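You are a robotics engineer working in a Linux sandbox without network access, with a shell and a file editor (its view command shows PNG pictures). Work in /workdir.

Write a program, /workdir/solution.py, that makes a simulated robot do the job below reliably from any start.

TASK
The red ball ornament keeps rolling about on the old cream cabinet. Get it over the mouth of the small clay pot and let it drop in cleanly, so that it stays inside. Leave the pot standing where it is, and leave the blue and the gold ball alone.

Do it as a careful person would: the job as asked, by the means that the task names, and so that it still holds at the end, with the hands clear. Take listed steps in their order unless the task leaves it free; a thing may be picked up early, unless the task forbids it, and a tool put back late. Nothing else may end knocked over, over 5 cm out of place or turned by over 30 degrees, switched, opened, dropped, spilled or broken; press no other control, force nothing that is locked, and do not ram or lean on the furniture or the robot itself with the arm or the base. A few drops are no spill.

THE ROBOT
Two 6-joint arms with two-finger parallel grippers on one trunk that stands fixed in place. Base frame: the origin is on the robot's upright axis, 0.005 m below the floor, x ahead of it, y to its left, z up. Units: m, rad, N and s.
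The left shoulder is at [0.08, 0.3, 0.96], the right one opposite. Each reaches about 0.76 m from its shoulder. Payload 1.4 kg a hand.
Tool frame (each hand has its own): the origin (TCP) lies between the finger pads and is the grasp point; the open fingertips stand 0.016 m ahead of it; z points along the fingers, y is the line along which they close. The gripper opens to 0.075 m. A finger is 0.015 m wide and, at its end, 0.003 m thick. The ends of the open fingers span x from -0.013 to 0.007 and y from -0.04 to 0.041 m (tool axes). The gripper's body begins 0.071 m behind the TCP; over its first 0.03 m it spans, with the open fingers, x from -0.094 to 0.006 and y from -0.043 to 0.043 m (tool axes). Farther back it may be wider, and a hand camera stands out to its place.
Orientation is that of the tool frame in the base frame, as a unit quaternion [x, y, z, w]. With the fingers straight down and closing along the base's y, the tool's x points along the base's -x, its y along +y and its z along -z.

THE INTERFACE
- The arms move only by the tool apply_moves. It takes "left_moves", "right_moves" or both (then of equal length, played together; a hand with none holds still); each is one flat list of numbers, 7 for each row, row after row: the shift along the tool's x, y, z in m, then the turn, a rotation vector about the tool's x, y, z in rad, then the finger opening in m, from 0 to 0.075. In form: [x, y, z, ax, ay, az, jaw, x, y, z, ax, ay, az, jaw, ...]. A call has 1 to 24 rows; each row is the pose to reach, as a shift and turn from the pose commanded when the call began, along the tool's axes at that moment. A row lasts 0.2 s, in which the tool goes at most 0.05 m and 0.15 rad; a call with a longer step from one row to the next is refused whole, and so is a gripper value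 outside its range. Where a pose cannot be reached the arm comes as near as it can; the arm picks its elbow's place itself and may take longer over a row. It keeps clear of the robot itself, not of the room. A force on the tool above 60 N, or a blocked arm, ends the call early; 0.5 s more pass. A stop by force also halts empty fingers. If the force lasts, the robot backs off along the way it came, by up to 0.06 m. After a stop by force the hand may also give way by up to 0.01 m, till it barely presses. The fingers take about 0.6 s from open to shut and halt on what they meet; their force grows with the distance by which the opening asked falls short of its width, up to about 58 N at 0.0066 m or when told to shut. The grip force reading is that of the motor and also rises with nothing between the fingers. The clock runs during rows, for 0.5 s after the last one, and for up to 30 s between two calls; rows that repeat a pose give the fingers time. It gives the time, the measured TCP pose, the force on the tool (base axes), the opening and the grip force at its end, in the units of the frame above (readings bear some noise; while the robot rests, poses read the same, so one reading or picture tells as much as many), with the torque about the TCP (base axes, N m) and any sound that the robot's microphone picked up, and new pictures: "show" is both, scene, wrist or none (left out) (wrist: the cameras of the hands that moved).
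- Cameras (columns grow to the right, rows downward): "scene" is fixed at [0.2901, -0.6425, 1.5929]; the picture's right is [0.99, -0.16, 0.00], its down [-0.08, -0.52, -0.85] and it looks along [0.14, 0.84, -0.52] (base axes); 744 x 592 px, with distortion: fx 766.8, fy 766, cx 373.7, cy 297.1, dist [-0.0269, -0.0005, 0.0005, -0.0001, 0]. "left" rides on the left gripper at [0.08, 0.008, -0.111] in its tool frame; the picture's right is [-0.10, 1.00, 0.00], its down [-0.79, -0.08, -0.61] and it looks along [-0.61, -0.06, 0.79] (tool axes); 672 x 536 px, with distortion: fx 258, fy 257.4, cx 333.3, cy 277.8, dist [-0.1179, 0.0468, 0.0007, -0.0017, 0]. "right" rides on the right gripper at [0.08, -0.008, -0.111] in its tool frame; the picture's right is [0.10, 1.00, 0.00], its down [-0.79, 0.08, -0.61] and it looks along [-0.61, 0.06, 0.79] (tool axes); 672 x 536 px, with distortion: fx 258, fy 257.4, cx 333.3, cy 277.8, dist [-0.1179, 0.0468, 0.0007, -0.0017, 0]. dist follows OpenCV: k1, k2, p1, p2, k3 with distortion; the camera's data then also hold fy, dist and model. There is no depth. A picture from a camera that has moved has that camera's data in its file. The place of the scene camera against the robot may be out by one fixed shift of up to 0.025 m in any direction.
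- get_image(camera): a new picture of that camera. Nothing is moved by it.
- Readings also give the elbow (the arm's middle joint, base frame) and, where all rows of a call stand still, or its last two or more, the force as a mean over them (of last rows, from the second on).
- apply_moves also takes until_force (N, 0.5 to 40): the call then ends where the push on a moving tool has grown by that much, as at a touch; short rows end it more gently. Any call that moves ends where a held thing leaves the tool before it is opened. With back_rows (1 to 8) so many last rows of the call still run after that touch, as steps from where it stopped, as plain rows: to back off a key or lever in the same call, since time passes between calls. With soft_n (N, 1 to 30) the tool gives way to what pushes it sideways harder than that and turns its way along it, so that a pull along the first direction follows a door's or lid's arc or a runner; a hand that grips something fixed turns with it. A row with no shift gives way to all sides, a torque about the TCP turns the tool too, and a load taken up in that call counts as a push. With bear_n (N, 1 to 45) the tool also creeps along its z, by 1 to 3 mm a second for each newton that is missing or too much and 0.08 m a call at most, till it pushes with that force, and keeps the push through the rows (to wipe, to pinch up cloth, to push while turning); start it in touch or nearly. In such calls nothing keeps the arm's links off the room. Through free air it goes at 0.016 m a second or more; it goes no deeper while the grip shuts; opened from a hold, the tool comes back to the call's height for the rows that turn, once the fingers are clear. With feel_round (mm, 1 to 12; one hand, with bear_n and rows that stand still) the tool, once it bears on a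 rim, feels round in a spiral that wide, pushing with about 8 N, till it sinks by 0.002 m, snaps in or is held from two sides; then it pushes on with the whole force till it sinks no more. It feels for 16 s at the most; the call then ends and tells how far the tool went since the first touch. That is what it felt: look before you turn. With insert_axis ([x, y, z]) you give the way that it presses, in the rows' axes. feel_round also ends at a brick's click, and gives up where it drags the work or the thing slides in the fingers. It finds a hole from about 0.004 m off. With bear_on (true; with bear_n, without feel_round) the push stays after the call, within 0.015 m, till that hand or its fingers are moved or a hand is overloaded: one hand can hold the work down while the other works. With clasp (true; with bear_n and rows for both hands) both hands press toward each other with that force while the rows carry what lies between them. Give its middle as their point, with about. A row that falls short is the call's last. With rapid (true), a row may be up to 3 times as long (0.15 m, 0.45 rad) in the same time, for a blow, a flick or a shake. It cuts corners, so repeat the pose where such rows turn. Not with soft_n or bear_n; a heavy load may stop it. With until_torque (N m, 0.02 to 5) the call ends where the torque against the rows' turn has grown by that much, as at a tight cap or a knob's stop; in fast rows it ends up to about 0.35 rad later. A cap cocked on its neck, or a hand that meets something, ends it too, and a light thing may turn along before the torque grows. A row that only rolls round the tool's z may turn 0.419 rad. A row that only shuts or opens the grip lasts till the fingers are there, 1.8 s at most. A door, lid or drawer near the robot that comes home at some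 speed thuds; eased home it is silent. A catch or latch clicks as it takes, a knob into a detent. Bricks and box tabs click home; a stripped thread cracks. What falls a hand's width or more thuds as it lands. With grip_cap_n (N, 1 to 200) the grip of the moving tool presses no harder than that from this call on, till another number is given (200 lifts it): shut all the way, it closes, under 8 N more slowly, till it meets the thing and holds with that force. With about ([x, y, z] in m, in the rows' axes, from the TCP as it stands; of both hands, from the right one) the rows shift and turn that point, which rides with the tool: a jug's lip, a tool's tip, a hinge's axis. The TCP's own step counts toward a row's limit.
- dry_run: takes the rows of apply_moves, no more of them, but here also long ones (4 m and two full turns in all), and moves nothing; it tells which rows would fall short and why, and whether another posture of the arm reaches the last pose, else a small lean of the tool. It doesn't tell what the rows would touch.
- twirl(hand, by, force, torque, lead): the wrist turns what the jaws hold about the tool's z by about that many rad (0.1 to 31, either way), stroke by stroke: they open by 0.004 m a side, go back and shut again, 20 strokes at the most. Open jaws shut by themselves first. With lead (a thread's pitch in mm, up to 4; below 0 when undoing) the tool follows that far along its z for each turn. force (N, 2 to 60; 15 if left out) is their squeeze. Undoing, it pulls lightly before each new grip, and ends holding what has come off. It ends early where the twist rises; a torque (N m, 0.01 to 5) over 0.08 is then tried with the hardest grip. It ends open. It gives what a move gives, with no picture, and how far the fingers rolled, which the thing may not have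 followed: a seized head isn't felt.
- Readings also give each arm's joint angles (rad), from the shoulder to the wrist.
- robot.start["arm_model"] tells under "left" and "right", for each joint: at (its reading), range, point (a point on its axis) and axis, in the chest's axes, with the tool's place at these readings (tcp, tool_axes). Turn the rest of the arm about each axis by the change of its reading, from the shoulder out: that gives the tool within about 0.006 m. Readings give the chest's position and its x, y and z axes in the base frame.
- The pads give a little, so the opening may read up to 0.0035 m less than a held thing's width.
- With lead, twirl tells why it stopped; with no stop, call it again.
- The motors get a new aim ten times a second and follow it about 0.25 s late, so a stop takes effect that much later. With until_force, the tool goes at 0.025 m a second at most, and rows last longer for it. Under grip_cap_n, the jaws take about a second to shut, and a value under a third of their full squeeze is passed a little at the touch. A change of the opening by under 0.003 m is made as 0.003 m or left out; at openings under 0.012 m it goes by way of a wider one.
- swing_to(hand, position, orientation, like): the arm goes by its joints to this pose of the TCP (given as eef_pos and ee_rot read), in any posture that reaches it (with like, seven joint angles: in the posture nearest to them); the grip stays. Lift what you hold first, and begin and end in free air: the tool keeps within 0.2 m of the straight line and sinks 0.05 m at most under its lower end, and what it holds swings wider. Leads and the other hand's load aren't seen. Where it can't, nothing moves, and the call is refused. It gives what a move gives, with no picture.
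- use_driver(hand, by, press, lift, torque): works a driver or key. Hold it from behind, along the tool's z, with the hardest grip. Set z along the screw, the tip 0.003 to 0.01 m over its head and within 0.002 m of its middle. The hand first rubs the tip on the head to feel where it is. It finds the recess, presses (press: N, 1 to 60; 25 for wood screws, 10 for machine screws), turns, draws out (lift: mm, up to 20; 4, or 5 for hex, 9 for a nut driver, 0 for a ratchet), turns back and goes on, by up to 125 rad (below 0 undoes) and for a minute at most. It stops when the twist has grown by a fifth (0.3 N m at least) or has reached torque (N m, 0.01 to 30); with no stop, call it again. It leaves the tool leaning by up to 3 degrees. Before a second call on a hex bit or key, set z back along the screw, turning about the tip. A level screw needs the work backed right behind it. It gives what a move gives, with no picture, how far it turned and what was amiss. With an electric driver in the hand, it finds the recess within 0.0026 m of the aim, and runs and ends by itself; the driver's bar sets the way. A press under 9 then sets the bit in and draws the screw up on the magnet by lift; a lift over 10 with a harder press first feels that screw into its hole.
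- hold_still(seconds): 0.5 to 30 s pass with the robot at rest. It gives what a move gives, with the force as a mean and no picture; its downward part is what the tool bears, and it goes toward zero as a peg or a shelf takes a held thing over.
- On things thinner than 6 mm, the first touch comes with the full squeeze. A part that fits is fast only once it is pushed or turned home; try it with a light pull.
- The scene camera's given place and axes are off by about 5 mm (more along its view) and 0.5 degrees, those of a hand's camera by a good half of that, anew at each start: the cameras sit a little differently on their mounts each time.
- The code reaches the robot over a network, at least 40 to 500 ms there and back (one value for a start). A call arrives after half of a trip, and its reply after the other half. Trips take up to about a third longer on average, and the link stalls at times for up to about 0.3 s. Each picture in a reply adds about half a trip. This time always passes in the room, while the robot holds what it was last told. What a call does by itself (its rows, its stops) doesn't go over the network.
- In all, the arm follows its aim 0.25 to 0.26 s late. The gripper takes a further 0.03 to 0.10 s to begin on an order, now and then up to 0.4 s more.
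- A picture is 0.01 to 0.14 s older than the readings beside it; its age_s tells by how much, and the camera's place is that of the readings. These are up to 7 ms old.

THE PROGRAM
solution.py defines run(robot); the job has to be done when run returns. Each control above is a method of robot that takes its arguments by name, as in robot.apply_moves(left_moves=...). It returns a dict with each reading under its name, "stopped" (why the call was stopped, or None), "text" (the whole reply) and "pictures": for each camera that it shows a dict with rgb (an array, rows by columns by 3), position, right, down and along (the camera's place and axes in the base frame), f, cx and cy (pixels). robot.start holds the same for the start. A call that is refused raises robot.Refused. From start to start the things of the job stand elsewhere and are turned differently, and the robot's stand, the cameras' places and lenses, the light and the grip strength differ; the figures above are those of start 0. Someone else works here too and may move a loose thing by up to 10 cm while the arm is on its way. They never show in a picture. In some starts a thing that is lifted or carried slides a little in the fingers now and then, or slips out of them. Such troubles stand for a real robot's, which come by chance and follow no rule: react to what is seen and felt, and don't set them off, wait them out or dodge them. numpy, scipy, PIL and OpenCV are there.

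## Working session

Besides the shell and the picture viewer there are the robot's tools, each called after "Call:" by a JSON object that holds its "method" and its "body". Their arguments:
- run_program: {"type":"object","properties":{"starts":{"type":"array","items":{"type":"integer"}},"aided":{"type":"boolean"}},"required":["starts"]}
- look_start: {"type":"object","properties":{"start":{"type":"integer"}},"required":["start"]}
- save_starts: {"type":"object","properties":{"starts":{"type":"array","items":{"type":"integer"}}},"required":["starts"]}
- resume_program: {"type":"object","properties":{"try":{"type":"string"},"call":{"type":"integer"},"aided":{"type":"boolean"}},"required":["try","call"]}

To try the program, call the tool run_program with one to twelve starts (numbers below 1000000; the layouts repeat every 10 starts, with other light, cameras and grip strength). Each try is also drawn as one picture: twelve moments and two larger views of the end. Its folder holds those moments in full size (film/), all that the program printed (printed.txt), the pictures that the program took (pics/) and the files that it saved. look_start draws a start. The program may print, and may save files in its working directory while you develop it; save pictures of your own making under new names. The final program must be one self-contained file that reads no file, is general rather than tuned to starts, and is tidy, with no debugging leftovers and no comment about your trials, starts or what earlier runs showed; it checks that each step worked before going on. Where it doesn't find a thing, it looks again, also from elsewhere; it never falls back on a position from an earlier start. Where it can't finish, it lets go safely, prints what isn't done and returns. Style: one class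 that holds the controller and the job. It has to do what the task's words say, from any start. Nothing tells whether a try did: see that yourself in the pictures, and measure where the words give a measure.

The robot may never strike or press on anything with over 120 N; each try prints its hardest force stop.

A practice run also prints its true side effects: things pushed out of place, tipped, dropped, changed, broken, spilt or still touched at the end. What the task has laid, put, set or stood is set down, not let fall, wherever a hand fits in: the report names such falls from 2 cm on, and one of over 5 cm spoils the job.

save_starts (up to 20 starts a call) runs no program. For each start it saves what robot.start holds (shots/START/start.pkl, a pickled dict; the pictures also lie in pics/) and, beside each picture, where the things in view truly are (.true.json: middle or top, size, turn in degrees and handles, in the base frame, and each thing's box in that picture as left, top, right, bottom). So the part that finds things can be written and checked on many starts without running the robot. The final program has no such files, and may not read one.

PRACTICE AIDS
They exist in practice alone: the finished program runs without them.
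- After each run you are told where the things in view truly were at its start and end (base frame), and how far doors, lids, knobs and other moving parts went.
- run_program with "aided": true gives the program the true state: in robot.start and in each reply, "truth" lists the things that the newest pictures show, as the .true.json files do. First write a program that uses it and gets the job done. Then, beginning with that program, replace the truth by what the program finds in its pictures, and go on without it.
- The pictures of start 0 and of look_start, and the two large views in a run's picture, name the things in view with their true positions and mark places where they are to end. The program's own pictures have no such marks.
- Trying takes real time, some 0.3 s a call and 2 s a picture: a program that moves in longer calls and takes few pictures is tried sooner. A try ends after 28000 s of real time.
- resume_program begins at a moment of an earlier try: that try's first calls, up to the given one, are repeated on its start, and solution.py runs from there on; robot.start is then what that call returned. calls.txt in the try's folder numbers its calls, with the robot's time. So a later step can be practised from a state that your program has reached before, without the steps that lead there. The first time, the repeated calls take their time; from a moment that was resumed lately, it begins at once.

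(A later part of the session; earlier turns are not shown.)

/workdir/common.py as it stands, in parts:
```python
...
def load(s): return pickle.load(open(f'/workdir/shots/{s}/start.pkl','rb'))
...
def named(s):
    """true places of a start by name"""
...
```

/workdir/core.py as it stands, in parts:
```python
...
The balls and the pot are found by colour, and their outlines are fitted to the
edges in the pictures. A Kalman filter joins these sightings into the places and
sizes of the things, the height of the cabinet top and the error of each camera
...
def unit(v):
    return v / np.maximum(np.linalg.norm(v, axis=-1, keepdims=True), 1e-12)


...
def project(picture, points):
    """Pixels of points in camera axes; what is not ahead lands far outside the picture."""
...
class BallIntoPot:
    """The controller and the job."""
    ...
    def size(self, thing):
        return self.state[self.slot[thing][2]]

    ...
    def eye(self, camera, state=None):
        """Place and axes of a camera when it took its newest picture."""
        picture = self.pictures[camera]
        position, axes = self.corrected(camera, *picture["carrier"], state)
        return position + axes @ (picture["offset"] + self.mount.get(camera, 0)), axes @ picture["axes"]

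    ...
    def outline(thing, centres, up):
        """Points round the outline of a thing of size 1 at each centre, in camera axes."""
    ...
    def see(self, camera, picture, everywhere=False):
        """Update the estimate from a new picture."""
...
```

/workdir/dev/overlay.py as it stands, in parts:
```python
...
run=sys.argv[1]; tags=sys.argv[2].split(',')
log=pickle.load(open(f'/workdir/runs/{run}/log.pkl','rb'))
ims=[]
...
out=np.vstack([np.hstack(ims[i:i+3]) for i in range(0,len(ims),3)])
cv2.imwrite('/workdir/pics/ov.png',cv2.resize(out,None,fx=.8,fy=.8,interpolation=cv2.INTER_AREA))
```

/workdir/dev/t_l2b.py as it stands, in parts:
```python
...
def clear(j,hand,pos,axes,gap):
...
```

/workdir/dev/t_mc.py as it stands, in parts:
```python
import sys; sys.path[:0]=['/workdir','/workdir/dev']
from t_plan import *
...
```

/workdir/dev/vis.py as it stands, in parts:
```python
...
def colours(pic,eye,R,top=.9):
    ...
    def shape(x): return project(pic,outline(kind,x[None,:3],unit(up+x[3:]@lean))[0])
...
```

View /workdir/runs/008_start0/film.png

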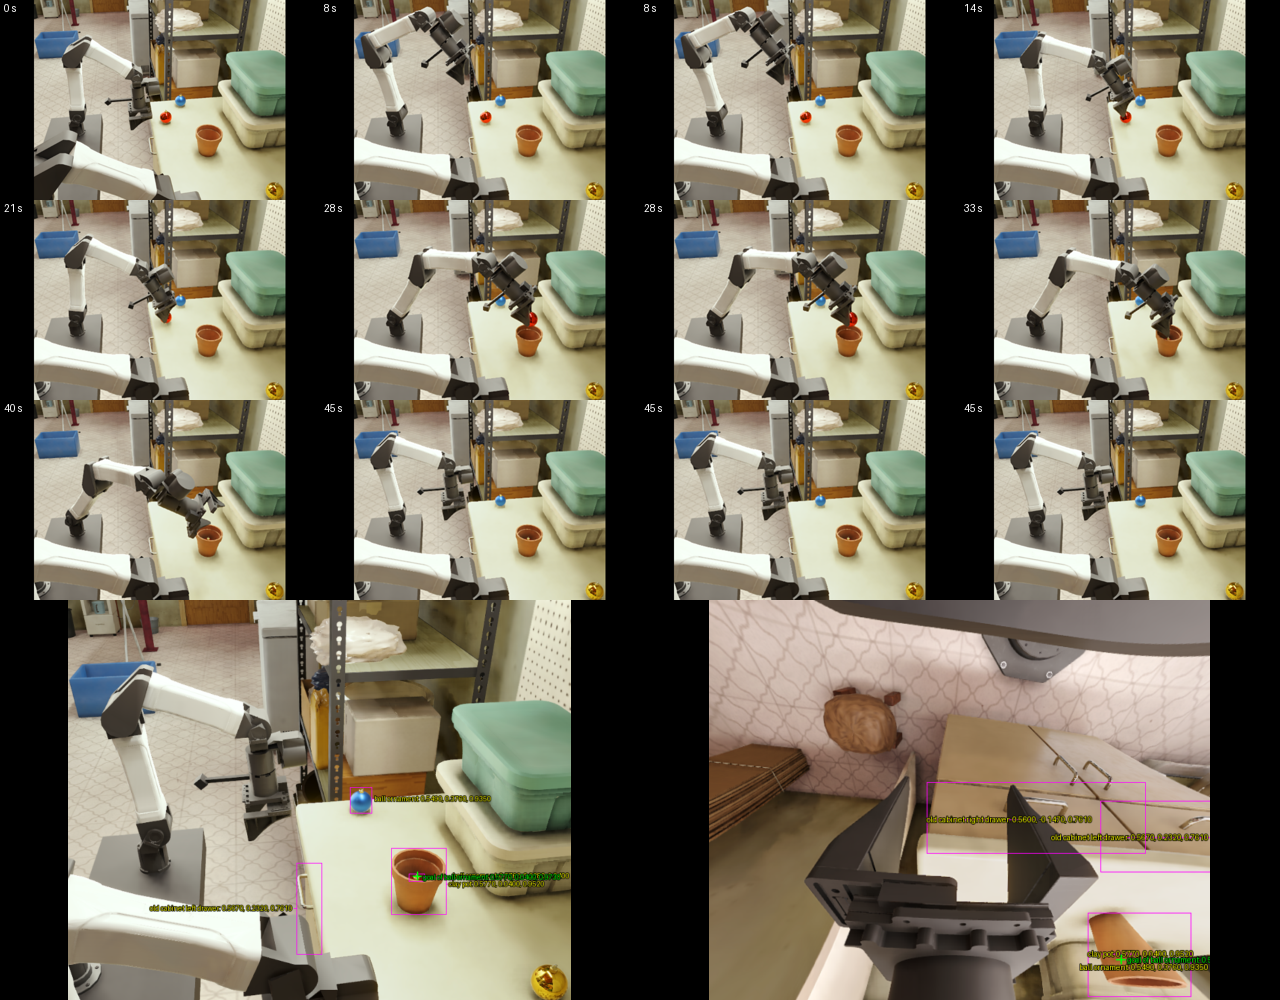

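```bash
cd /workdir && cat > dev/sheet.py <<'E'
import sys; sys.path.insert(0,'/workdir')
from common import *
ims=[]
for spec in sys.argv[1:]:
    run,idx=spec.split(':')
    log=pickle.load(open(f'/workdir/runs/{run}/log.pkl','rb'))
    for i in map(int,idx.split(',')):
        for c,p in (log[i][2].get('pictures') or {}).items():
            im=p['rgb'][:,:,::-1]
            im=cv2.resize(im,(672,536)) if c=='scene' else im[::-1,::-1].copy()
            cv2.putText(im,f'{run} #{i} {c}',(5,22),0,.7,(0,0,255),2); ims.append(im)
while len(ims)%3: ims.append(ims[0]*0)
out=np.vstack([np.hstack(ims[i:i+3]) for i in range(0,len(ims),3)])
cv2.imwrite('/workdir/pics/ov.png',cv2.resize(out,None,fx=.75,fy=.75,interpolation=cv2.INTER_AREA))
E
python dev/sheet.py 008_start0:2,10,11,13,15,19
```

```text
(no output)
```

View /workdir/pics/ov.png

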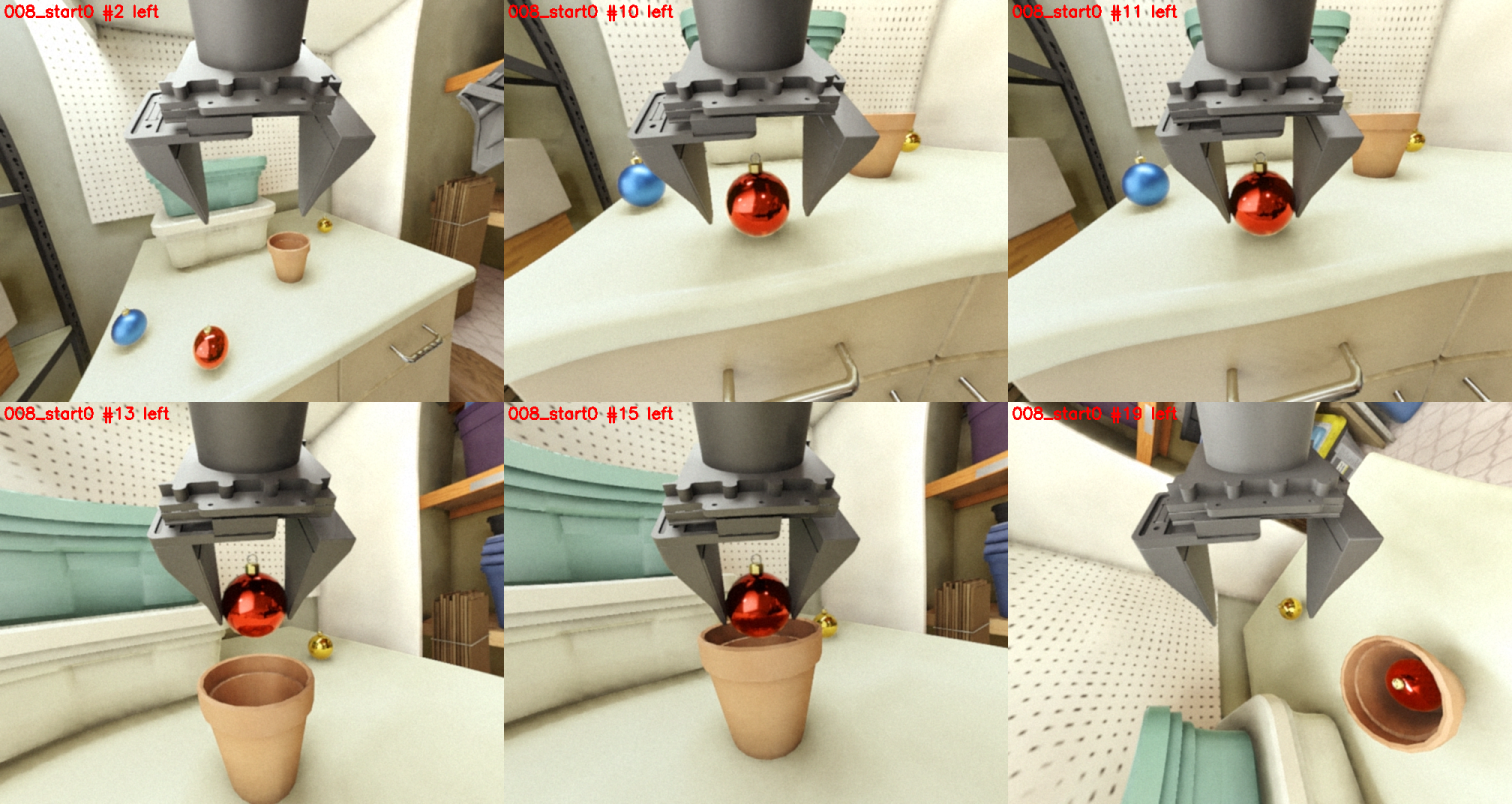

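```bash
cd /workdir && cat > dev/replay.py <<'E'
import sys; sys.path[:0]=['/workdir']
from common import *; import core as S
class End(Exception): pass
class Fake:
    class Refused(Exception): pass
    def __init__(s,run): s.log=pickle.load(open(f'/workdir/runs/{run}/log.pkl','rb')); s.start=s.log[0][2]; s.i=0
    def __getattr__(s,name):
        def call(**kw):
            s.i+=1
            if s.i>=len(s.log) or s.log[s.i][0]!=name: raise End
            return s.log[s.i][2]
        return call
if __name__=='__main__':
    j=S.BallIntoPot(Fake(sys.argv[1])); thing0=sys.argv[2]
    f0=j.find; c0=j.colour_score; sc=[]
    def cs(*a):
        r=c0(*a); sc.append(round(float(r.max()),2)); return r
    def find(cam,thing,*a):
        sc.clear(); r=f0(cam,thing,*a)
        if thing==thing0: print(j.robot.i,cam,sc,None if r is None else (round(r['support'],2),r['sure'],np.round(r['pose'][:3],4)), j.mount.get(cam))
        return r
    j.find=find; j.colour_score=cs
    try: j.run()
    except End: print('diverged at',j.robot.i)
E
python dev/replay.py 008_start0 red
```

```text
0 scene [0.81, 0.83, 0.86, 0.88, 0.81] (np.float64(0.75), np.True_, array([0.0239, 0.0745, 1.1547])) None
2 left [0.43, 0.47, 0.49, 0.52, 0.44] None [ 0.0035  0.002  -0.008 ]
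3 right [0.76, 0.76, 0.79, 0.79, 0.74] (np.float64(0.65), np.True_, array([ 0.3971, -0.1417,  0.4394])) [-0.0045 -0.0005  0.003 ]
5 left [0.6, 0.82, 0.82, 0.82, 0.74] (np.float64(0.45), np.False_, array([-0.0064, -0.0743,  0.2043])) [ 0.004   0.002  -0.0095]
6 left [0.62, 0.85, 0.85, 0.86, 0.83] (np.float64(0.65), np.True_, array([-0.0064, -0.0559,  0.1897])) [ 0.004   0.002  -0.0095]
7 left [0.71, 0.88, 0.88, 0.88, 0.86] (np.float64(0.6), np.True_, array([-0.0032, -0.04  ,  0.1786])) [ 0.004   0.002  -0.0095]
8 left [0.72, 0.86, 0.86, 0.86, 0.86] (np.float64(0.48), np.False_, array([-0.0024, -0.024 ,  0.1642])) [ 0.004   0.002  -0.0095]
9 left [0.74, 0.87, 0.87, 0.87, 0.83] (np.float64(0.48), np.False_, array([-0.0005, -0.0143,  0.1591])) [ 0.004   0.002  -0.0095]
10 left [0.73, 0.86, 0.87, 0.88, 0.82] (np.float64(0.38), np.False_, array([-0.0004, -0.0079,  0.1556])) [ 0.004   0.002  -0.0095]
11 left [0.88, 0.89, 0.89, 0.9, 0.89] (np.float64(0.45), np.False_, array([-0.0008, -0.0074,  0.1566])) [ 0.004   0.002  -0.0095]
12 left [0.85, 0.86, 0.87, 0.87, 0.84] None [ 0.004   0.002  -0.0095]
13 left [0.89, 0.91, 0.94, 0.96, 0.91] (np.float64(0.35), np.False_, array([-0.0003, -0.008 ,  0.1568])) [ 0.004   0.002  -0.0095]
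14 left [0.9, 0.9, 0.98, 0.98, 0.9] (np.float64(0.48), np.False_, array([-0.0009, -0.0076,  0.1536])) [ 0.004   0.002  -0.0095]
15 left [0.91, 0.91, 0.96, 0.97, 0.89] (np.float64(0.52), np.False_, array([-0.0009, -0.0075,  0.1537])) [ 0.004   0.002  -0.0095]
19 left [] None [ 0.004   0.002  -0.0095]
Done: the red ball lies in the clay pot.
```

```bash
cd /workdir && cat > dev/edges.py <<'E'
import sys; sys.path[:0]=['/workdir','/workdir/dev']
from replay import *
thing0=sys.argv[1]; tiles=[]
for spec in sys.argv[2:]:
    run,idx=spec.split(':'); idx=list(map(int,idx.split(',')))
    j=S.BallIntoPot(Fake(run)); e0=j.edges_near
    def en(picture,thing,ring,reach):
        r=e0(picture,thing,ring,reach)
        if thing==thing0 and j.robot.i in idx: last[j.robot.i]=(picture,ring,r)
        return r
    last={}; j.edges_near=en
    try: j.run()
    except End: pass
    for i,(p,ring,(found,pts,nr)) in last.items():
        c=ring.mean(0); h=np.abs(ring-c).max()*1.5; k=190/h
        M=np.array([[-k,0,190+k*c[0]],[0,-k,190+k*c[1]]])
        a=cv2.warpAffine(p['rgb'][:,:,::-1].copy(),M,(380,380),flags=cv2.INTER_NEAREST)
        b=cv2.warpAffine(np.uint8(255*np.dstack([p['match'][thing0]]*3)),M,(380,380),flags=cv2.INTER_NEAREST)
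        for im in(a,b):
            for u in ring: cv2.circle(im,tuple(np.int32(M@[*u,1])),2,(255,0,0),-1)
            for u in pts: cv2.circle(im,tuple(np.int32(M@[*u,1])),2,(0,255,0),-1)
        cv2.putText(a,f'{run} #{i}',(5,18),0,.6,(0,0,255),2); tiles.append(np.vstack([a,b]))
while len(tiles)%4: tiles.append(tiles[0]*0)
cv2.imwrite('/workdir/pics/ov.png',np.vstack([np.hstack(tiles[i:i+4]) for i in range(0,len(tiles),4)]))
E
python dev/edges.py red 008_start0:2,5,10,13
```

```text
Done: the red ball lies in the clay pot.
```

View /workdir/pics/ov.png

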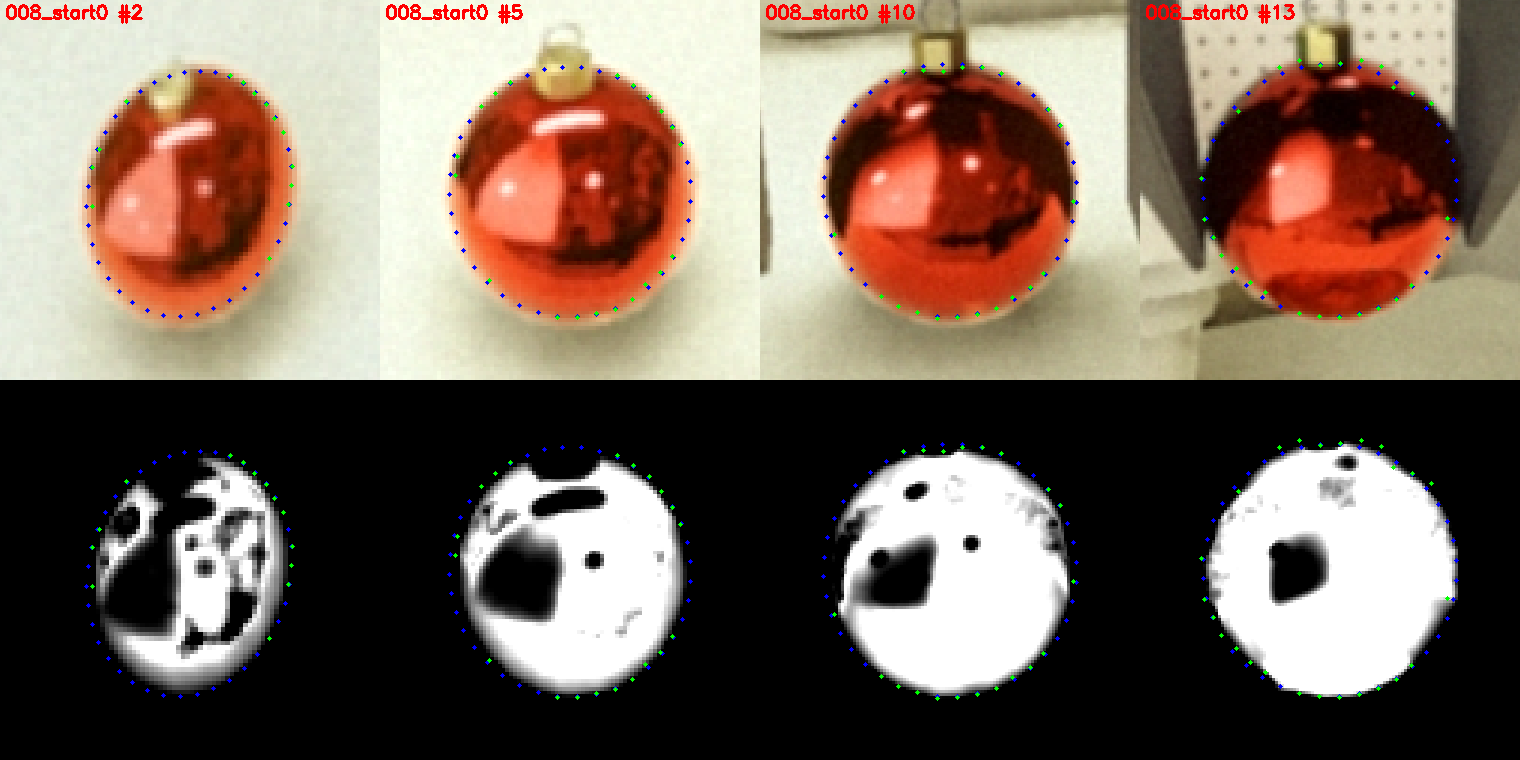

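Call:
{"method": "run_program", "body": {"starts": [1,2,3,4,5,6,17,8,9], "aided": true}}

```text
start 1: the program ran to its end; ended at 44 s after 23 calls; force stops 0; side effects: none; picture: runs/009_start1/film.png
truly, at the start (base frame, m): ball ornament middle [0.653, -0.117, 0.931], turned 30.0 degrees; clay pot middle [0.568, -0.289, 0.947], turned 134.0 degrees; old cabinet right drawer middle [0.561, -0.171, 0.756], slid to 0.0 (shut 0.0, open 0.38); old cabinet left drawer middle [0.578, 0.208, 0.756], slid to 0.0 (shut 0.0, open 0.38); ball ornament middle [0.549, 0.007, 0.931], turned 177.0 degrees; ball ornament middle [0.719, -0.224, 0.931], turned 177.0 degrees
truly, at the end (base frame, m): ball ornament middle [0.568, -0.292, 0.934], turned 110.0 degrees; clay pot middle [0.568, -0.289, 0.947], turned 134.0 degrees; old cabinet right drawer middle [0.561, -0.171, 0.756], slid to 0.0 (shut 0.0, open 0.38); old cabinet left drawer middle [0.578, 0.208, 0.756], slid to 0.0 (shut 0.0, open 0.38); ball ornament middle [0.549, 0.007, 0.931], turned 177.0 degrees; ball ornament middle [0.719, -0.224, 0.931], turned 177.0 degrees
truly, parts that move: old cabinet right drawer slides from 0 (shut) to 380 (open) mm: 0 at the start, 0 to 0 on the way, 0 at the end; old cabinet left drawer slides from 0 (shut) to 380 (open) mm: 0 at the start, 0 to 0 on the way, 0 at the end
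Done: the red ball lies in the clay pot.

start 2: the program ran to its end; ended at 47 s after 25 calls; force stops 0; side effects: none; picture: runs/009_start2/film.png
truly, at the start (base frame, m): ball ornament middle [0.611, 0.13, 0.926], turned -45.0 degrees; clay pot middle [0.495, 0.127, 0.943], turned 10.0 degrees; ball ornament middle [0.535, 0.378, 0.926], turned 179.0 degrees; old cabinet left drawer middle [0.553, 0.21, 0.752], slid to 0.0 (shut 0.0, open 0.38); old cabinet right drawer middle [0.546, -0.169, 0.752], slid to 0.0 (shut 0.0, open 0.38); ball ornament middle [0.705, -0.217, 0.926], turned 179.0 degrees
truly, at the end (base frame, m): ball ornament middle [0.496, 0.125, 0.931], turned -109.0 degrees; clay pot middle [0.495, 0.127, 0.943], turned 10.0 degrees; ball ornament middle [0.535, 0.378, 0.926], turned 179.0 degrees; old cabinet left drawer middle [0.553, 0.21, 0.752], slid to 0.0 (shut 0.0, open 0.38); old cabinet right drawer middle [0.546, -0.169, 0.752], slid to 0.0 (shut 0.0, open 0.38); ball ornament middle [0.705, -0.217, 0.926], turned 179.0 degrees
truly, parts that move: old cabinet left drawer slides from 0 (shut) to 380 (open) mm: 0 at the start, 0 to 0 on the way, 0 at the end; old cabinet right drawer slides from 0 (shut) to 380 (open) mm: 0 at the start, 0 to 0 on the way, 0 at the end
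Done: the red ball lies in the clay pot.

start 3: the program ran to its end; ended at 18 s after 9 calls; force stops 0; side effects: none; picture: runs/009_start3/film.png
truly, at the start (base frame, m): ball ornament middle [0.649, -0.072, 0.936], turned 34.0 degrees; clay pot middle [0.623, -0.303, 0.951], turned -91.0 degrees; old cabinet left drawer middle [0.552, 0.234, 0.763], slid to 0.0 (shut 0.0, open 0.38); old cabinet right drawer middle [0.572, -0.145, 0.763], slid to 0.0 (shut 0.0, open 0.38); ball ornament middle [0.543, 0.027, 0.936], turned -177.0 degrees; ball ornament middle [0.734, -0.182, 0.936], turned -177.0 degrees
truly, at the end (base frame, m): ball ornament middle [0.734, -0.098, 0.936], turned 35.0 degrees; clay pot middle [0.623, -0.303, 0.951], turned -91.0 degrees; old cabinet left drawer middle [0.552, 0.234, 0.763], slid to 0.0 (shut 0.0, open 0.38); ball ornament middle [0.543, 0.027, 0.936], turned -177.0 degrees; old cabinet right drawer middle [0.572, -0.145, 0.763], slid to 0.0 (shut 0.0, open 0.38)
truly, parts that move: old cabinet left drawer slides from 0 (shut) to 380 (open) mm: 0 at the start, 0 to 0 on the way, 0 at the end; old cabinet right drawer slides from 0 (shut) to 380 (open) mm: 0 at the start, 0 to 0 on the way, 0 at the end
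Not done: no hand can safely reach both the red ball and the pot.

start 4: the program ran to its end; ended at 42 s after 19 calls; force stops 0; side effects: none; picture: runs/009_start4/film.png
truly, at the start (base frame, m): ball ornament middle [0.521, -0.157, 0.923], turned -24.0 degrees; clay pot middle [0.632, -0.221, 0.939], turned -80.0 degrees; old cabinet left drawer middle [0.627, 0.187, 0.749], slid to 0.0 (shut 0.0, open 0.38); old cabinet right drawer middle [0.608, -0.192, 0.749], slid to 0.0 (shut 0.0, open 0.38); ball ornament middle [0.596, -0.033, 0.923], turned 177.0 degrees
truly, at the end (base frame, m): ball ornament middle [0.635, -0.223, 0.925], turned -63.0 degrees; clay pot middle [0.632, -0.221, 0.939], turned -80.0 degrees; old cabinet left drawer middle [0.627, 0.187, 0.749], slid to 0.0 (shut 0.0, open 0.38); old cabinet right drawer middle [0.608, -0.192, 0.749], slid to 0.0 (shut 0.0, open 0.38); ball ornament middle [0.596, -0.033, 0.923], turned 177.0 degrees
truly, parts that move: old cabinet left drawer slides from 0 (shut) to 380 (open) mm: 0 at the start, 0 to 0 on the way, 0 at the end; old cabinet right drawer slides from 0 (shut) to 380 (open) mm: 0 at the start, 0 to 0 on the way, 0 at the end
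Done: the red ball lies in the clay pot.

start 5: the program ran to its end; ended at 57 s after 26 calls; force stops 0; side effects: none; picture: runs/009_start5/film.png
truly, at the start (base frame, m): ball ornament middle [0.503, 0.183, 0.932], turned -175.0 degrees; clay pot middle [0.684, -0.004, 0.948], turned 138.0 degrees; ball ornament middle [0.517, 0.272, 0.932], turned -173.0 degrees; old cabinet left drawer middle [0.601, 0.307, 0.759], slid to -0.0 (shut 0.0, open 0.38); old cabinet right drawer middle [0.644, -0.07, 0.759], slid to 0.0 (shut 0.0, open 0.38)
truly, at the end (base frame, m): ball ornament middle [0.682, -0.006, 0.934], turned -98.0 degrees; clay pot middle [0.684, -0.004, 0.948], turned 138.0 degrees; ball ornament middle [0.517, 0.272, 0.932], turned -173.0 degrees; old cabinet left drawer middle [0.601, 0.307, 0.759], slid to -0.0 (shut 0.0, open 0.38)
truly, parts that move: old cabinet left drawer slides from 0 (shut) to 380 (open) mm: -0 at the start, -0 to -0 on the way, -0 at the end; old cabinet right drawer slides from 0 (shut) to 380 (open) mm: 0 at the start, 0 to 0 on the way, 0 at the end
Done: the red ball lies in the clay pot.

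start 6: the program ran to its end; ended at 52 s after 20 calls; force stops 0; side effects: none; picture: runs/009_start6/film.png
truly, at the start (base frame, m): ball ornament middle [0.643, 0.045, 0.94], turned -69.0 degrees; clay pot middle [0.543, -0.152, 0.957], turned -58.0 degrees; old cabinet left drawer middle [0.6, 0.279, 0.766], slid to 0.0 (shut 0.0, open 0.38); ball ornament middle [0.596, 0.145, 0.94], turned -173.0 degrees; old cabinet right drawer middle [0.646, -0.098, 0.766], slid to 0.0 (shut 0.0, open 0.38)
truly, at the end (base frame, m): ball ornament middle [0.546, -0.151, 0.945], turned -125.0 degrees; clay pot middle [0.543, -0.152, 0.957], turned -58.0 degrees; ball ornament middle [0.596, 0.145, 0.94], turned -173.0 degrees; old cabinet left drawer middle [0.6, 0.279, 0.766], slid to 0.0 (shut 0.0, open 0.38)
truly, parts that move: old cabinet left drawer slides from 0 (shut) to 380 (open) mm: 0 at the start, 0 to 0 on the way, 0 at the end; old cabinet right drawer slides from 0 (shut) to 380 (open) mm: 0 at the start, 0 to 0 on the way, 0 at the end
Done: the red ball lies in the clay pot.

start 17: the program ran to its end; ended at 51 s after 21 calls; force stops 0; side effects: none; picture: runs/009_start17/film.png
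truly, at the start (base frame, m): ball ornament middle [0.516, 0.046, 0.921], turned 136.0 degrees; clay pot middle [0.498, -0.096, 0.936], turned -26.0 degrees; old cabinet right drawer middle [0.538, -0.149, 0.747], slid to 0.0 (shut 0.0, open 0.38); old cabinet left drawer middle [0.58, 0.228, 0.747], slid to 0.0 (shut 0.0, open 0.38); ball ornament middle [0.618, 0.199, 0.921], turned 174.0 degrees; ball ornament middle [0.691, -0.212, 0.921], turned 174.0 degrees
truly, at the end (base frame, m): ball ornament middle [0.5, -0.101, 0.925], turned 110.0 degrees; clay pot middle [0.498, -0.096, 0.936], turned -26.0 degrees; old cabinet right drawer middle [0.538, -0.149, 0.747], slid to 0.0 (shut 0.0, open 0.38); ball ornament middle [0.618, 0.199, 0.921], turned 174.0 degrees; old cabinet left drawer middle [0.58, 0.228, 0.747], slid to 0.0 (shut 0.0, open 0.38); ball ornament middle [0.691, -0.212, 0.921], turned 174.0 degrees
truly, parts that move: old cabinet right drawer slides from 0 (shut) to 380 (open) mm: 0 at the start, 0 to 0 on the way, 0 at the end; old cabinet left drawer slides from 0 (shut) to 380 (open) mm: 0 at the start, 0 to 0 on the way, 0 at the end
Done: the red ball lies in the clay pot.

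start 8: the program ran to its end; ended at 48 s after 24 calls; force stops 0; side effects: none; picture: runs/009_start8/film.png
truly, at the start (base frame, m): ball ornament middle [0.585, -0.051, 0.927], turned -60.0 degrees; clay pot middle [0.512, -0.257, 0.943], turned -130.0 degrees; old cabinet left drawer middle [0.65, 0.21, 0.753], slid to 0.0 (shut 0.0, open 0.38); ball ornament middle [0.62, 0.099, 0.927], turned 175.0 degrees; old cabinet right drawer middle [0.617, -0.168, 0.753], slid to 0.0 (shut 0.0, open 0.38)
truly, at the end (base frame, m): ball ornament middle [0.512, -0.258, 0.93], turned -72.0 degrees; clay pot middle [0.512, -0.257, 0.943], turned -130.0 degrees; ball ornament middle [0.62, 0.099, 0.927], turned 175.0 degrees; old cabinet right drawer middle [0.617, -0.168, 0.753], slid to 0.0 (shut 0.0, open 0.38); old cabinet left drawer middle [0.65, 0.21, 0.753], slid to 0.0 (shut 0.0, open 0.38)
truly, parts that move: old cabinet left drawer slides from 0 (shut) to 380 (open) mm: 0 at the start, 0 to 0 on the way, 0 at the end; old cabinet right drawer slides from 0 (shut) to 380 (open) mm: 0 at the start, 0 to 0 on the way, 0 at the end
Done: the red ball lies in the clay pot.

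start 9: the program ran to its end; ended at 47 s after 20 calls; force stops 0; side effects: none; picture: runs/009_start9/film.png
truly, at the start (base frame, m): ball ornament middle [0.423, -0.06, 0.932], turned 73.0 degrees; clay pot middle [0.437, -0.207, 0.947], turned -90.0 degrees; ball ornament middle [0.552, 0.158, 0.932], turned 177.0 degrees; old cabinet left drawer middle [0.578, 0.242, 0.759], slid to 0.0 (shut 0.0, open 0.38); old cabinet right drawer middle [0.555, -0.137, 0.759], slid to 0.0 (shut 0.0, open 0.38); ball ornament middle [0.712, -0.192, 0.932], turned 177.0 degrees
truly, at the end (base frame, m): ball ornament middle [0.437, -0.208, 0.935], turned 66.0 degrees; clay pot middle [0.437, -0.207, 0.947], turned -90.0 degrees; ball ornament middle [0.552, 0.158, 0.932], turned 177.0 degrees; old cabinet left drawer middle [0.578, 0.242, 0.759], slid to 0.0 (shut 0.0, open 0.38); old cabinet right drawer middle [0.555, -0.137, 0.759], slid to 0.0 (shut 0.0, open 0.38)
truly, parts that move: old cabinet left drawer slides from 0 (shut) to 380 (open) mm: 0 at the start, 0 to 0 on the way, 0 at the end; old cabinet right drawer slides from 0 (shut) to 380 (open) mm: 0 at the start, 0 to 0 on the way, 0 at the end
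Done: the red ball lies in the clay pot.
```

```bash
cd /workdir && cut -c1-210 runs/009_start3/trace.txt | grep -v plan_drop; grep -h '!!' runs/009_*/trace.txt | sort | uniq -c | head; cat > dev/cmp.py <<'E'
import sys,glob; sys.path[:0]=['/workdir','/workdir/dev']
from replay import *
import io,contextlib
def true_things(rep,prev):
    out=dict(prev)
    tr=rep.get('truth') or []
    for t in tr:
        if 'pot' in t['name']: out['pot']=t
    for t in tr:
        if 'ball' in t['name']:
            d={k:np.linalg.norm(np.array(t['centre'][:2])-prev[k]['centre'][:2]) for k in('blue','gold')}
            k=min(d,key=d.get); out[k if d[k]<.02 else 'red']=t
    return out
if __name__=='__main__':
  for run in sys.argv[1:]:
    run=run.split('/')[-1]; s=int(run.split('start')[1]); n=named(s)
    j=S.BallIntoPot(Fake(run)); T={k:{'centre':n[k]} for k in S.THINGS}; hist=[]
    for _,_,rep in j.robot.log: T=true_things(rep,T); hist.append(T)
    sj=j.set_jaw; o=[]
    def set_jaw(opening,*a,**k):
        i=j.robot.i; T=hist[i]
        if opening==0:
            o.append(f"{j.hand} mount {np.round(1000*j.mount[j.hand],1)} top {1000*(j.top-T['pot']['foot_top_z'][0]):.1f} ballD {2000*S.BALL_RADIUS*j.size('red'):.1f}/{1000*T['red']['size'][0]:.0f} potD {2000*S.POT_RADIUS*j.size('pot'):.1f}/{1000*T['pot']['size'][0]:.0f} push {np.round(1000*(np.array(hist[min(i+1,len(hist)-1)]['red']['centre'])-T['red']['centre']))} gap {j.robot.log[min(i+1,len(hist)-1)][2].get(j.hand+'_finger_gap')}")
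        elif opening<.074: o.append(f"release {np.round(1000*(np.array(T['red']['centre'])-[*T['pot']['centre'][:2],T['pot']['foot_top_z'][1]]))}")
        return sj(opening,*a,**k)
    j.set_jaw=set_jaw
    try:
        with contextlib.redirect_stdout(io.StringIO()): j.run()
    except End: o.append(f'diverged {j.robot.i}')
    print(run,' '.join(o))
E
python dev/cmp.py runs/008_* runs/009_*
```

```text
      0.0 #0 see(scene, {..}) -> None pot[0.658, -0.289] blue[0.577, 0.053] gold[0.773, -0.162] red[0.686, -0.049] top 0.8884 size 0.977 0.959 [0.1s]
      3.8 #2 see(left, {..}, True) -> None pot[0.631, -0.307] blue[0.552, 0.027] gold[0.743, -0.184] red[0.66, -0.075] top 0.9056 size 0.951 0.940 gerr [ 292.4 -277.  -210.6] [0.1s]
      3.8 #3 see(right, {..}, True) -> None pot[0.63, -0.305] blue[0.55, 0.028] gold[0.741, -0.183] red[0.658, -0.072] top 0.9055 size 0.949 0.938 [0.1s]
  3.8 #3 plan_grasp(left, [0.6577, -0.0725, 0.9297]) -> (inf, <head -46 tilt 59 side 13>, [-0.4555, 0.2807, 0.8448]) [0.2s]
  3.8 #3 plan_grasp(right, [0.6577, -0.0725, 0.9297]) -> (0.097, <head 17 tilt 50 side 0>, [-0.4052, -0.1227, 0.906]) [0.1s]
  3.8 #3 choose_grasp() -> (0.097, <head 17 tilt 50 side 0>, [-0.4052, -0.1227, 0.906]) [0.5s]
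  8.1 #4 travel(left, [0.27, 0.3, 0.9455], <head 0 tilt 0 side 0>) -> True [0.1s]
     11.7 #5 see(right, {..}) -> None gold[0.737, -0.181] red[0.739, -0.099] top 0.9082 size 0.945 0.931 gerr [112.5 -10.2 -71.6] [0.1s]
 11.7 #5 travel(right, [0.6179, -0.0845, 1.0063], <head 17 tilt 50 side 0>) -> True [0.2s]
 11.7 #5 pick_up((0.097, <head 17 tilt 50 side 0>, [-0.4052, -0.1227, 0.906])) -> False [0.3s]
     11.7 #6 see(right, {..}, True) -> None gold[0.737, -0.181] red[0.739, -0.099] top 0.9083 size 0.944 0.931 gerr [112.2 -10.1 -71.4] [0.1s]
     11.7 #8 see(right, {..}, True) -> None gold[0.737, -0.181] red[0.739, -0.099] top 0.9085 size 0.944 0.930 gerr [112.  -10.2 -71.1] [0.1s]
 11.7 #8 ball_at_rest(right) -> True [0.2s]
 11.7 #8 plan_grasp(left, [0.7395, -0.099, 0.9325]) -> (inf, <head -51 tilt 86 side 85>, [-0.6253, 0.7765, 0.0777]) [0.1s]
 11.7 #8 plan_grasp(right, [0.7395, -0.099, 0.9325]) -> (inf, <head 22 tilt 58 side -12>, [-0.5088, -0.0839, 0.8568]) [0.2s]
 11.7 #8 choose_grasp() -> None [0.5s]
 18.4 #9 travel(right, [0.27, -0.3, 0.9485], <head 0 tilt 0 side 0>) -> True [0.1s]
      3     !! apply_moves None ['heard: thud']
008_start0 left mount [ 4.   2.  -9.5] top -3.3 ballD 49.9/54 potD 95.6/99 push [ 0. -1.  0.] gap 0.0524 release [ 0. -1. 23.]
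009_start1 right mount [-1.   1.5  0. ] top 2.7 ballD 52.1/55 potD 99.2/101 push [3. 0. 0.] gap 0.0506 release [ 6.  1. 25.]
009_start17 left mount [ 2.  -3.  -3.5] top -4.1 ballD 49.7/53 potD 95.0/96 push [0. 0. 0.] gap 0.0499 release [-2.  2. 25.]
009_start2 left mount [-1. -1. -3.] top -5.2 ballD 51.3/55 potD 98.0/100 push [-1.  2.  1.] gap 0.0521 release [ 5. -3. 22.]
009_start3 
009_start4 right mount [-4.   3.   2.5] top 3.4 ballD 51.4/55 potD 97.6/100 push [0. 0. 0.] gap 0.0536 release [ 2.  1. 27.]
009_start5 left mount [ 3.  -0.5 -1. ] top -0.1 ballD 49.3/53 potD 94.9/97 push [0. 1. 0.] gap 0.0487 release [-5.  3. 21.]
009_start6 left mount [0.5 0.  0. ] top 7.3 ballD 51.8/56 potD 99.3/101 push [1. 0. 0.] gap 0.0515 release [ 1. -4. 28.]
009_start8 right mount [-2.   4.5 -2. ] top -1.5 ballD 50.9/54 potD 96.2/98 push [ 0. -2.  0.] gap 0.0521 release [ 1. -1. 23.]
009_start9 right mount [ 2.  -1.5 -5. ] top -4.1 ballD 48.9/52 potD 94.3/94 push [0. 1. 0.] gap 0.0505 release [ 1.  0. 31.]
```

```bash
cd /workdir && cat > dev/colours.py <<'E'
import sys,glob,io,contextlib; sys.path[:0]=['/workdir','/workdir/dev']
from replay import *
data=[]
def hook(j,name):
    f0=j.find
    def find(cam,thing,*a):
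        r=f0(cam,thing,*a)
        if r and thing in('red','pot'):
            p=j.pictures[cam]; up=j.eye(cam)[1][2]
            ring=S.project(p,j.outline(thing,r['pose'][None,:3],S.unit(up+r['pose'][3:]@r['lean']))[0])
            c=ring.mean(0); h=int(np.abs(ring-c).max()*1.5); M=np.array([[1,0,h-round(c[0])],[0,1,h-round(c[1])]],float)
            data.append(dict(name=name,cam=cam,thing=thing,ring=ring+M[:,2],white=j.white[cam],im=cv2.warpAffine(p['smooth'],M,(2*h,2*h),borderMode=cv2.BORDER_REPLICATE),support=r['support']))
        return r
    j.find=find
for run in sorted(glob.glob('runs/00[89]_*')):
    j=S.BallIntoPot(Fake(run[5:])); hook(j,run[5:])
    with contextlib.redirect_stdout(io.StringIO()): j.run()
class R: pass
for s in range(60):
    r=R(); r.start=load(s); j=S.BallIntoPot(r); hook(j,f's{s}'); j.see('scene',r.start['pictures']['scene'],True)
pickle.dump(data,open('dev/colours.pkl','wb'))
E
python dev/colours.py; cat > dev/colours2.py <<'E'
import pickle,numpy as np,cv2
data=pickle.load(open('dev/colours.pkl','rb'))
H=np.zeros((2,2,3,400,400))
for d in data:
    c=d['ring'].mean(0); m=cv2.fillPoly(np.zeros(d['im'].shape[:2],np.uint8),[np.int32(c+.95*(d['ring']-c))],1)>0
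    L=np.log(d['im'][m]+8); warm=L[:,0]-L[:,1]-d['white'][0]; yel=L[:,1]-L[:,2]-d['white'][1]
    r,b=np.exp(warm),np.exp(-yel); hue=(1-b)/np.maximum(r-b,1e-3)
    k=int(d['cam']!='scene'); ch=2 if d['thing']=='red' else 1
    H[k,0,ch]+=np.histogram2d(yel,warm,400,[[-.5,1.5],[0,2]])[0]/len(L)
    H[k,1,ch]+=np.histogram2d(hue,warm,400,[[-.25,.75],[0,2]])[0]/len(L)
rows=[]
for k in range(2):
    row=[]
    for f in range(2):
        im=np.uint8(np.clip(np.sqrt(cv2.GaussianBlur(H[k,f].transpose(1,2,0),(0,0),1.5)/H[k,f].sum()*2*3000),0,1)*255)[::-1].copy()
        for g in range(0,400,100): im[g]=90; im[:,g]=90
        row.append(im)
    rows.append(np.hstack(row))
cv2.imwrite('pics/ov.png',np.hstack(rows))
E
python dev/colours2.py
```

```text
(no output)
```

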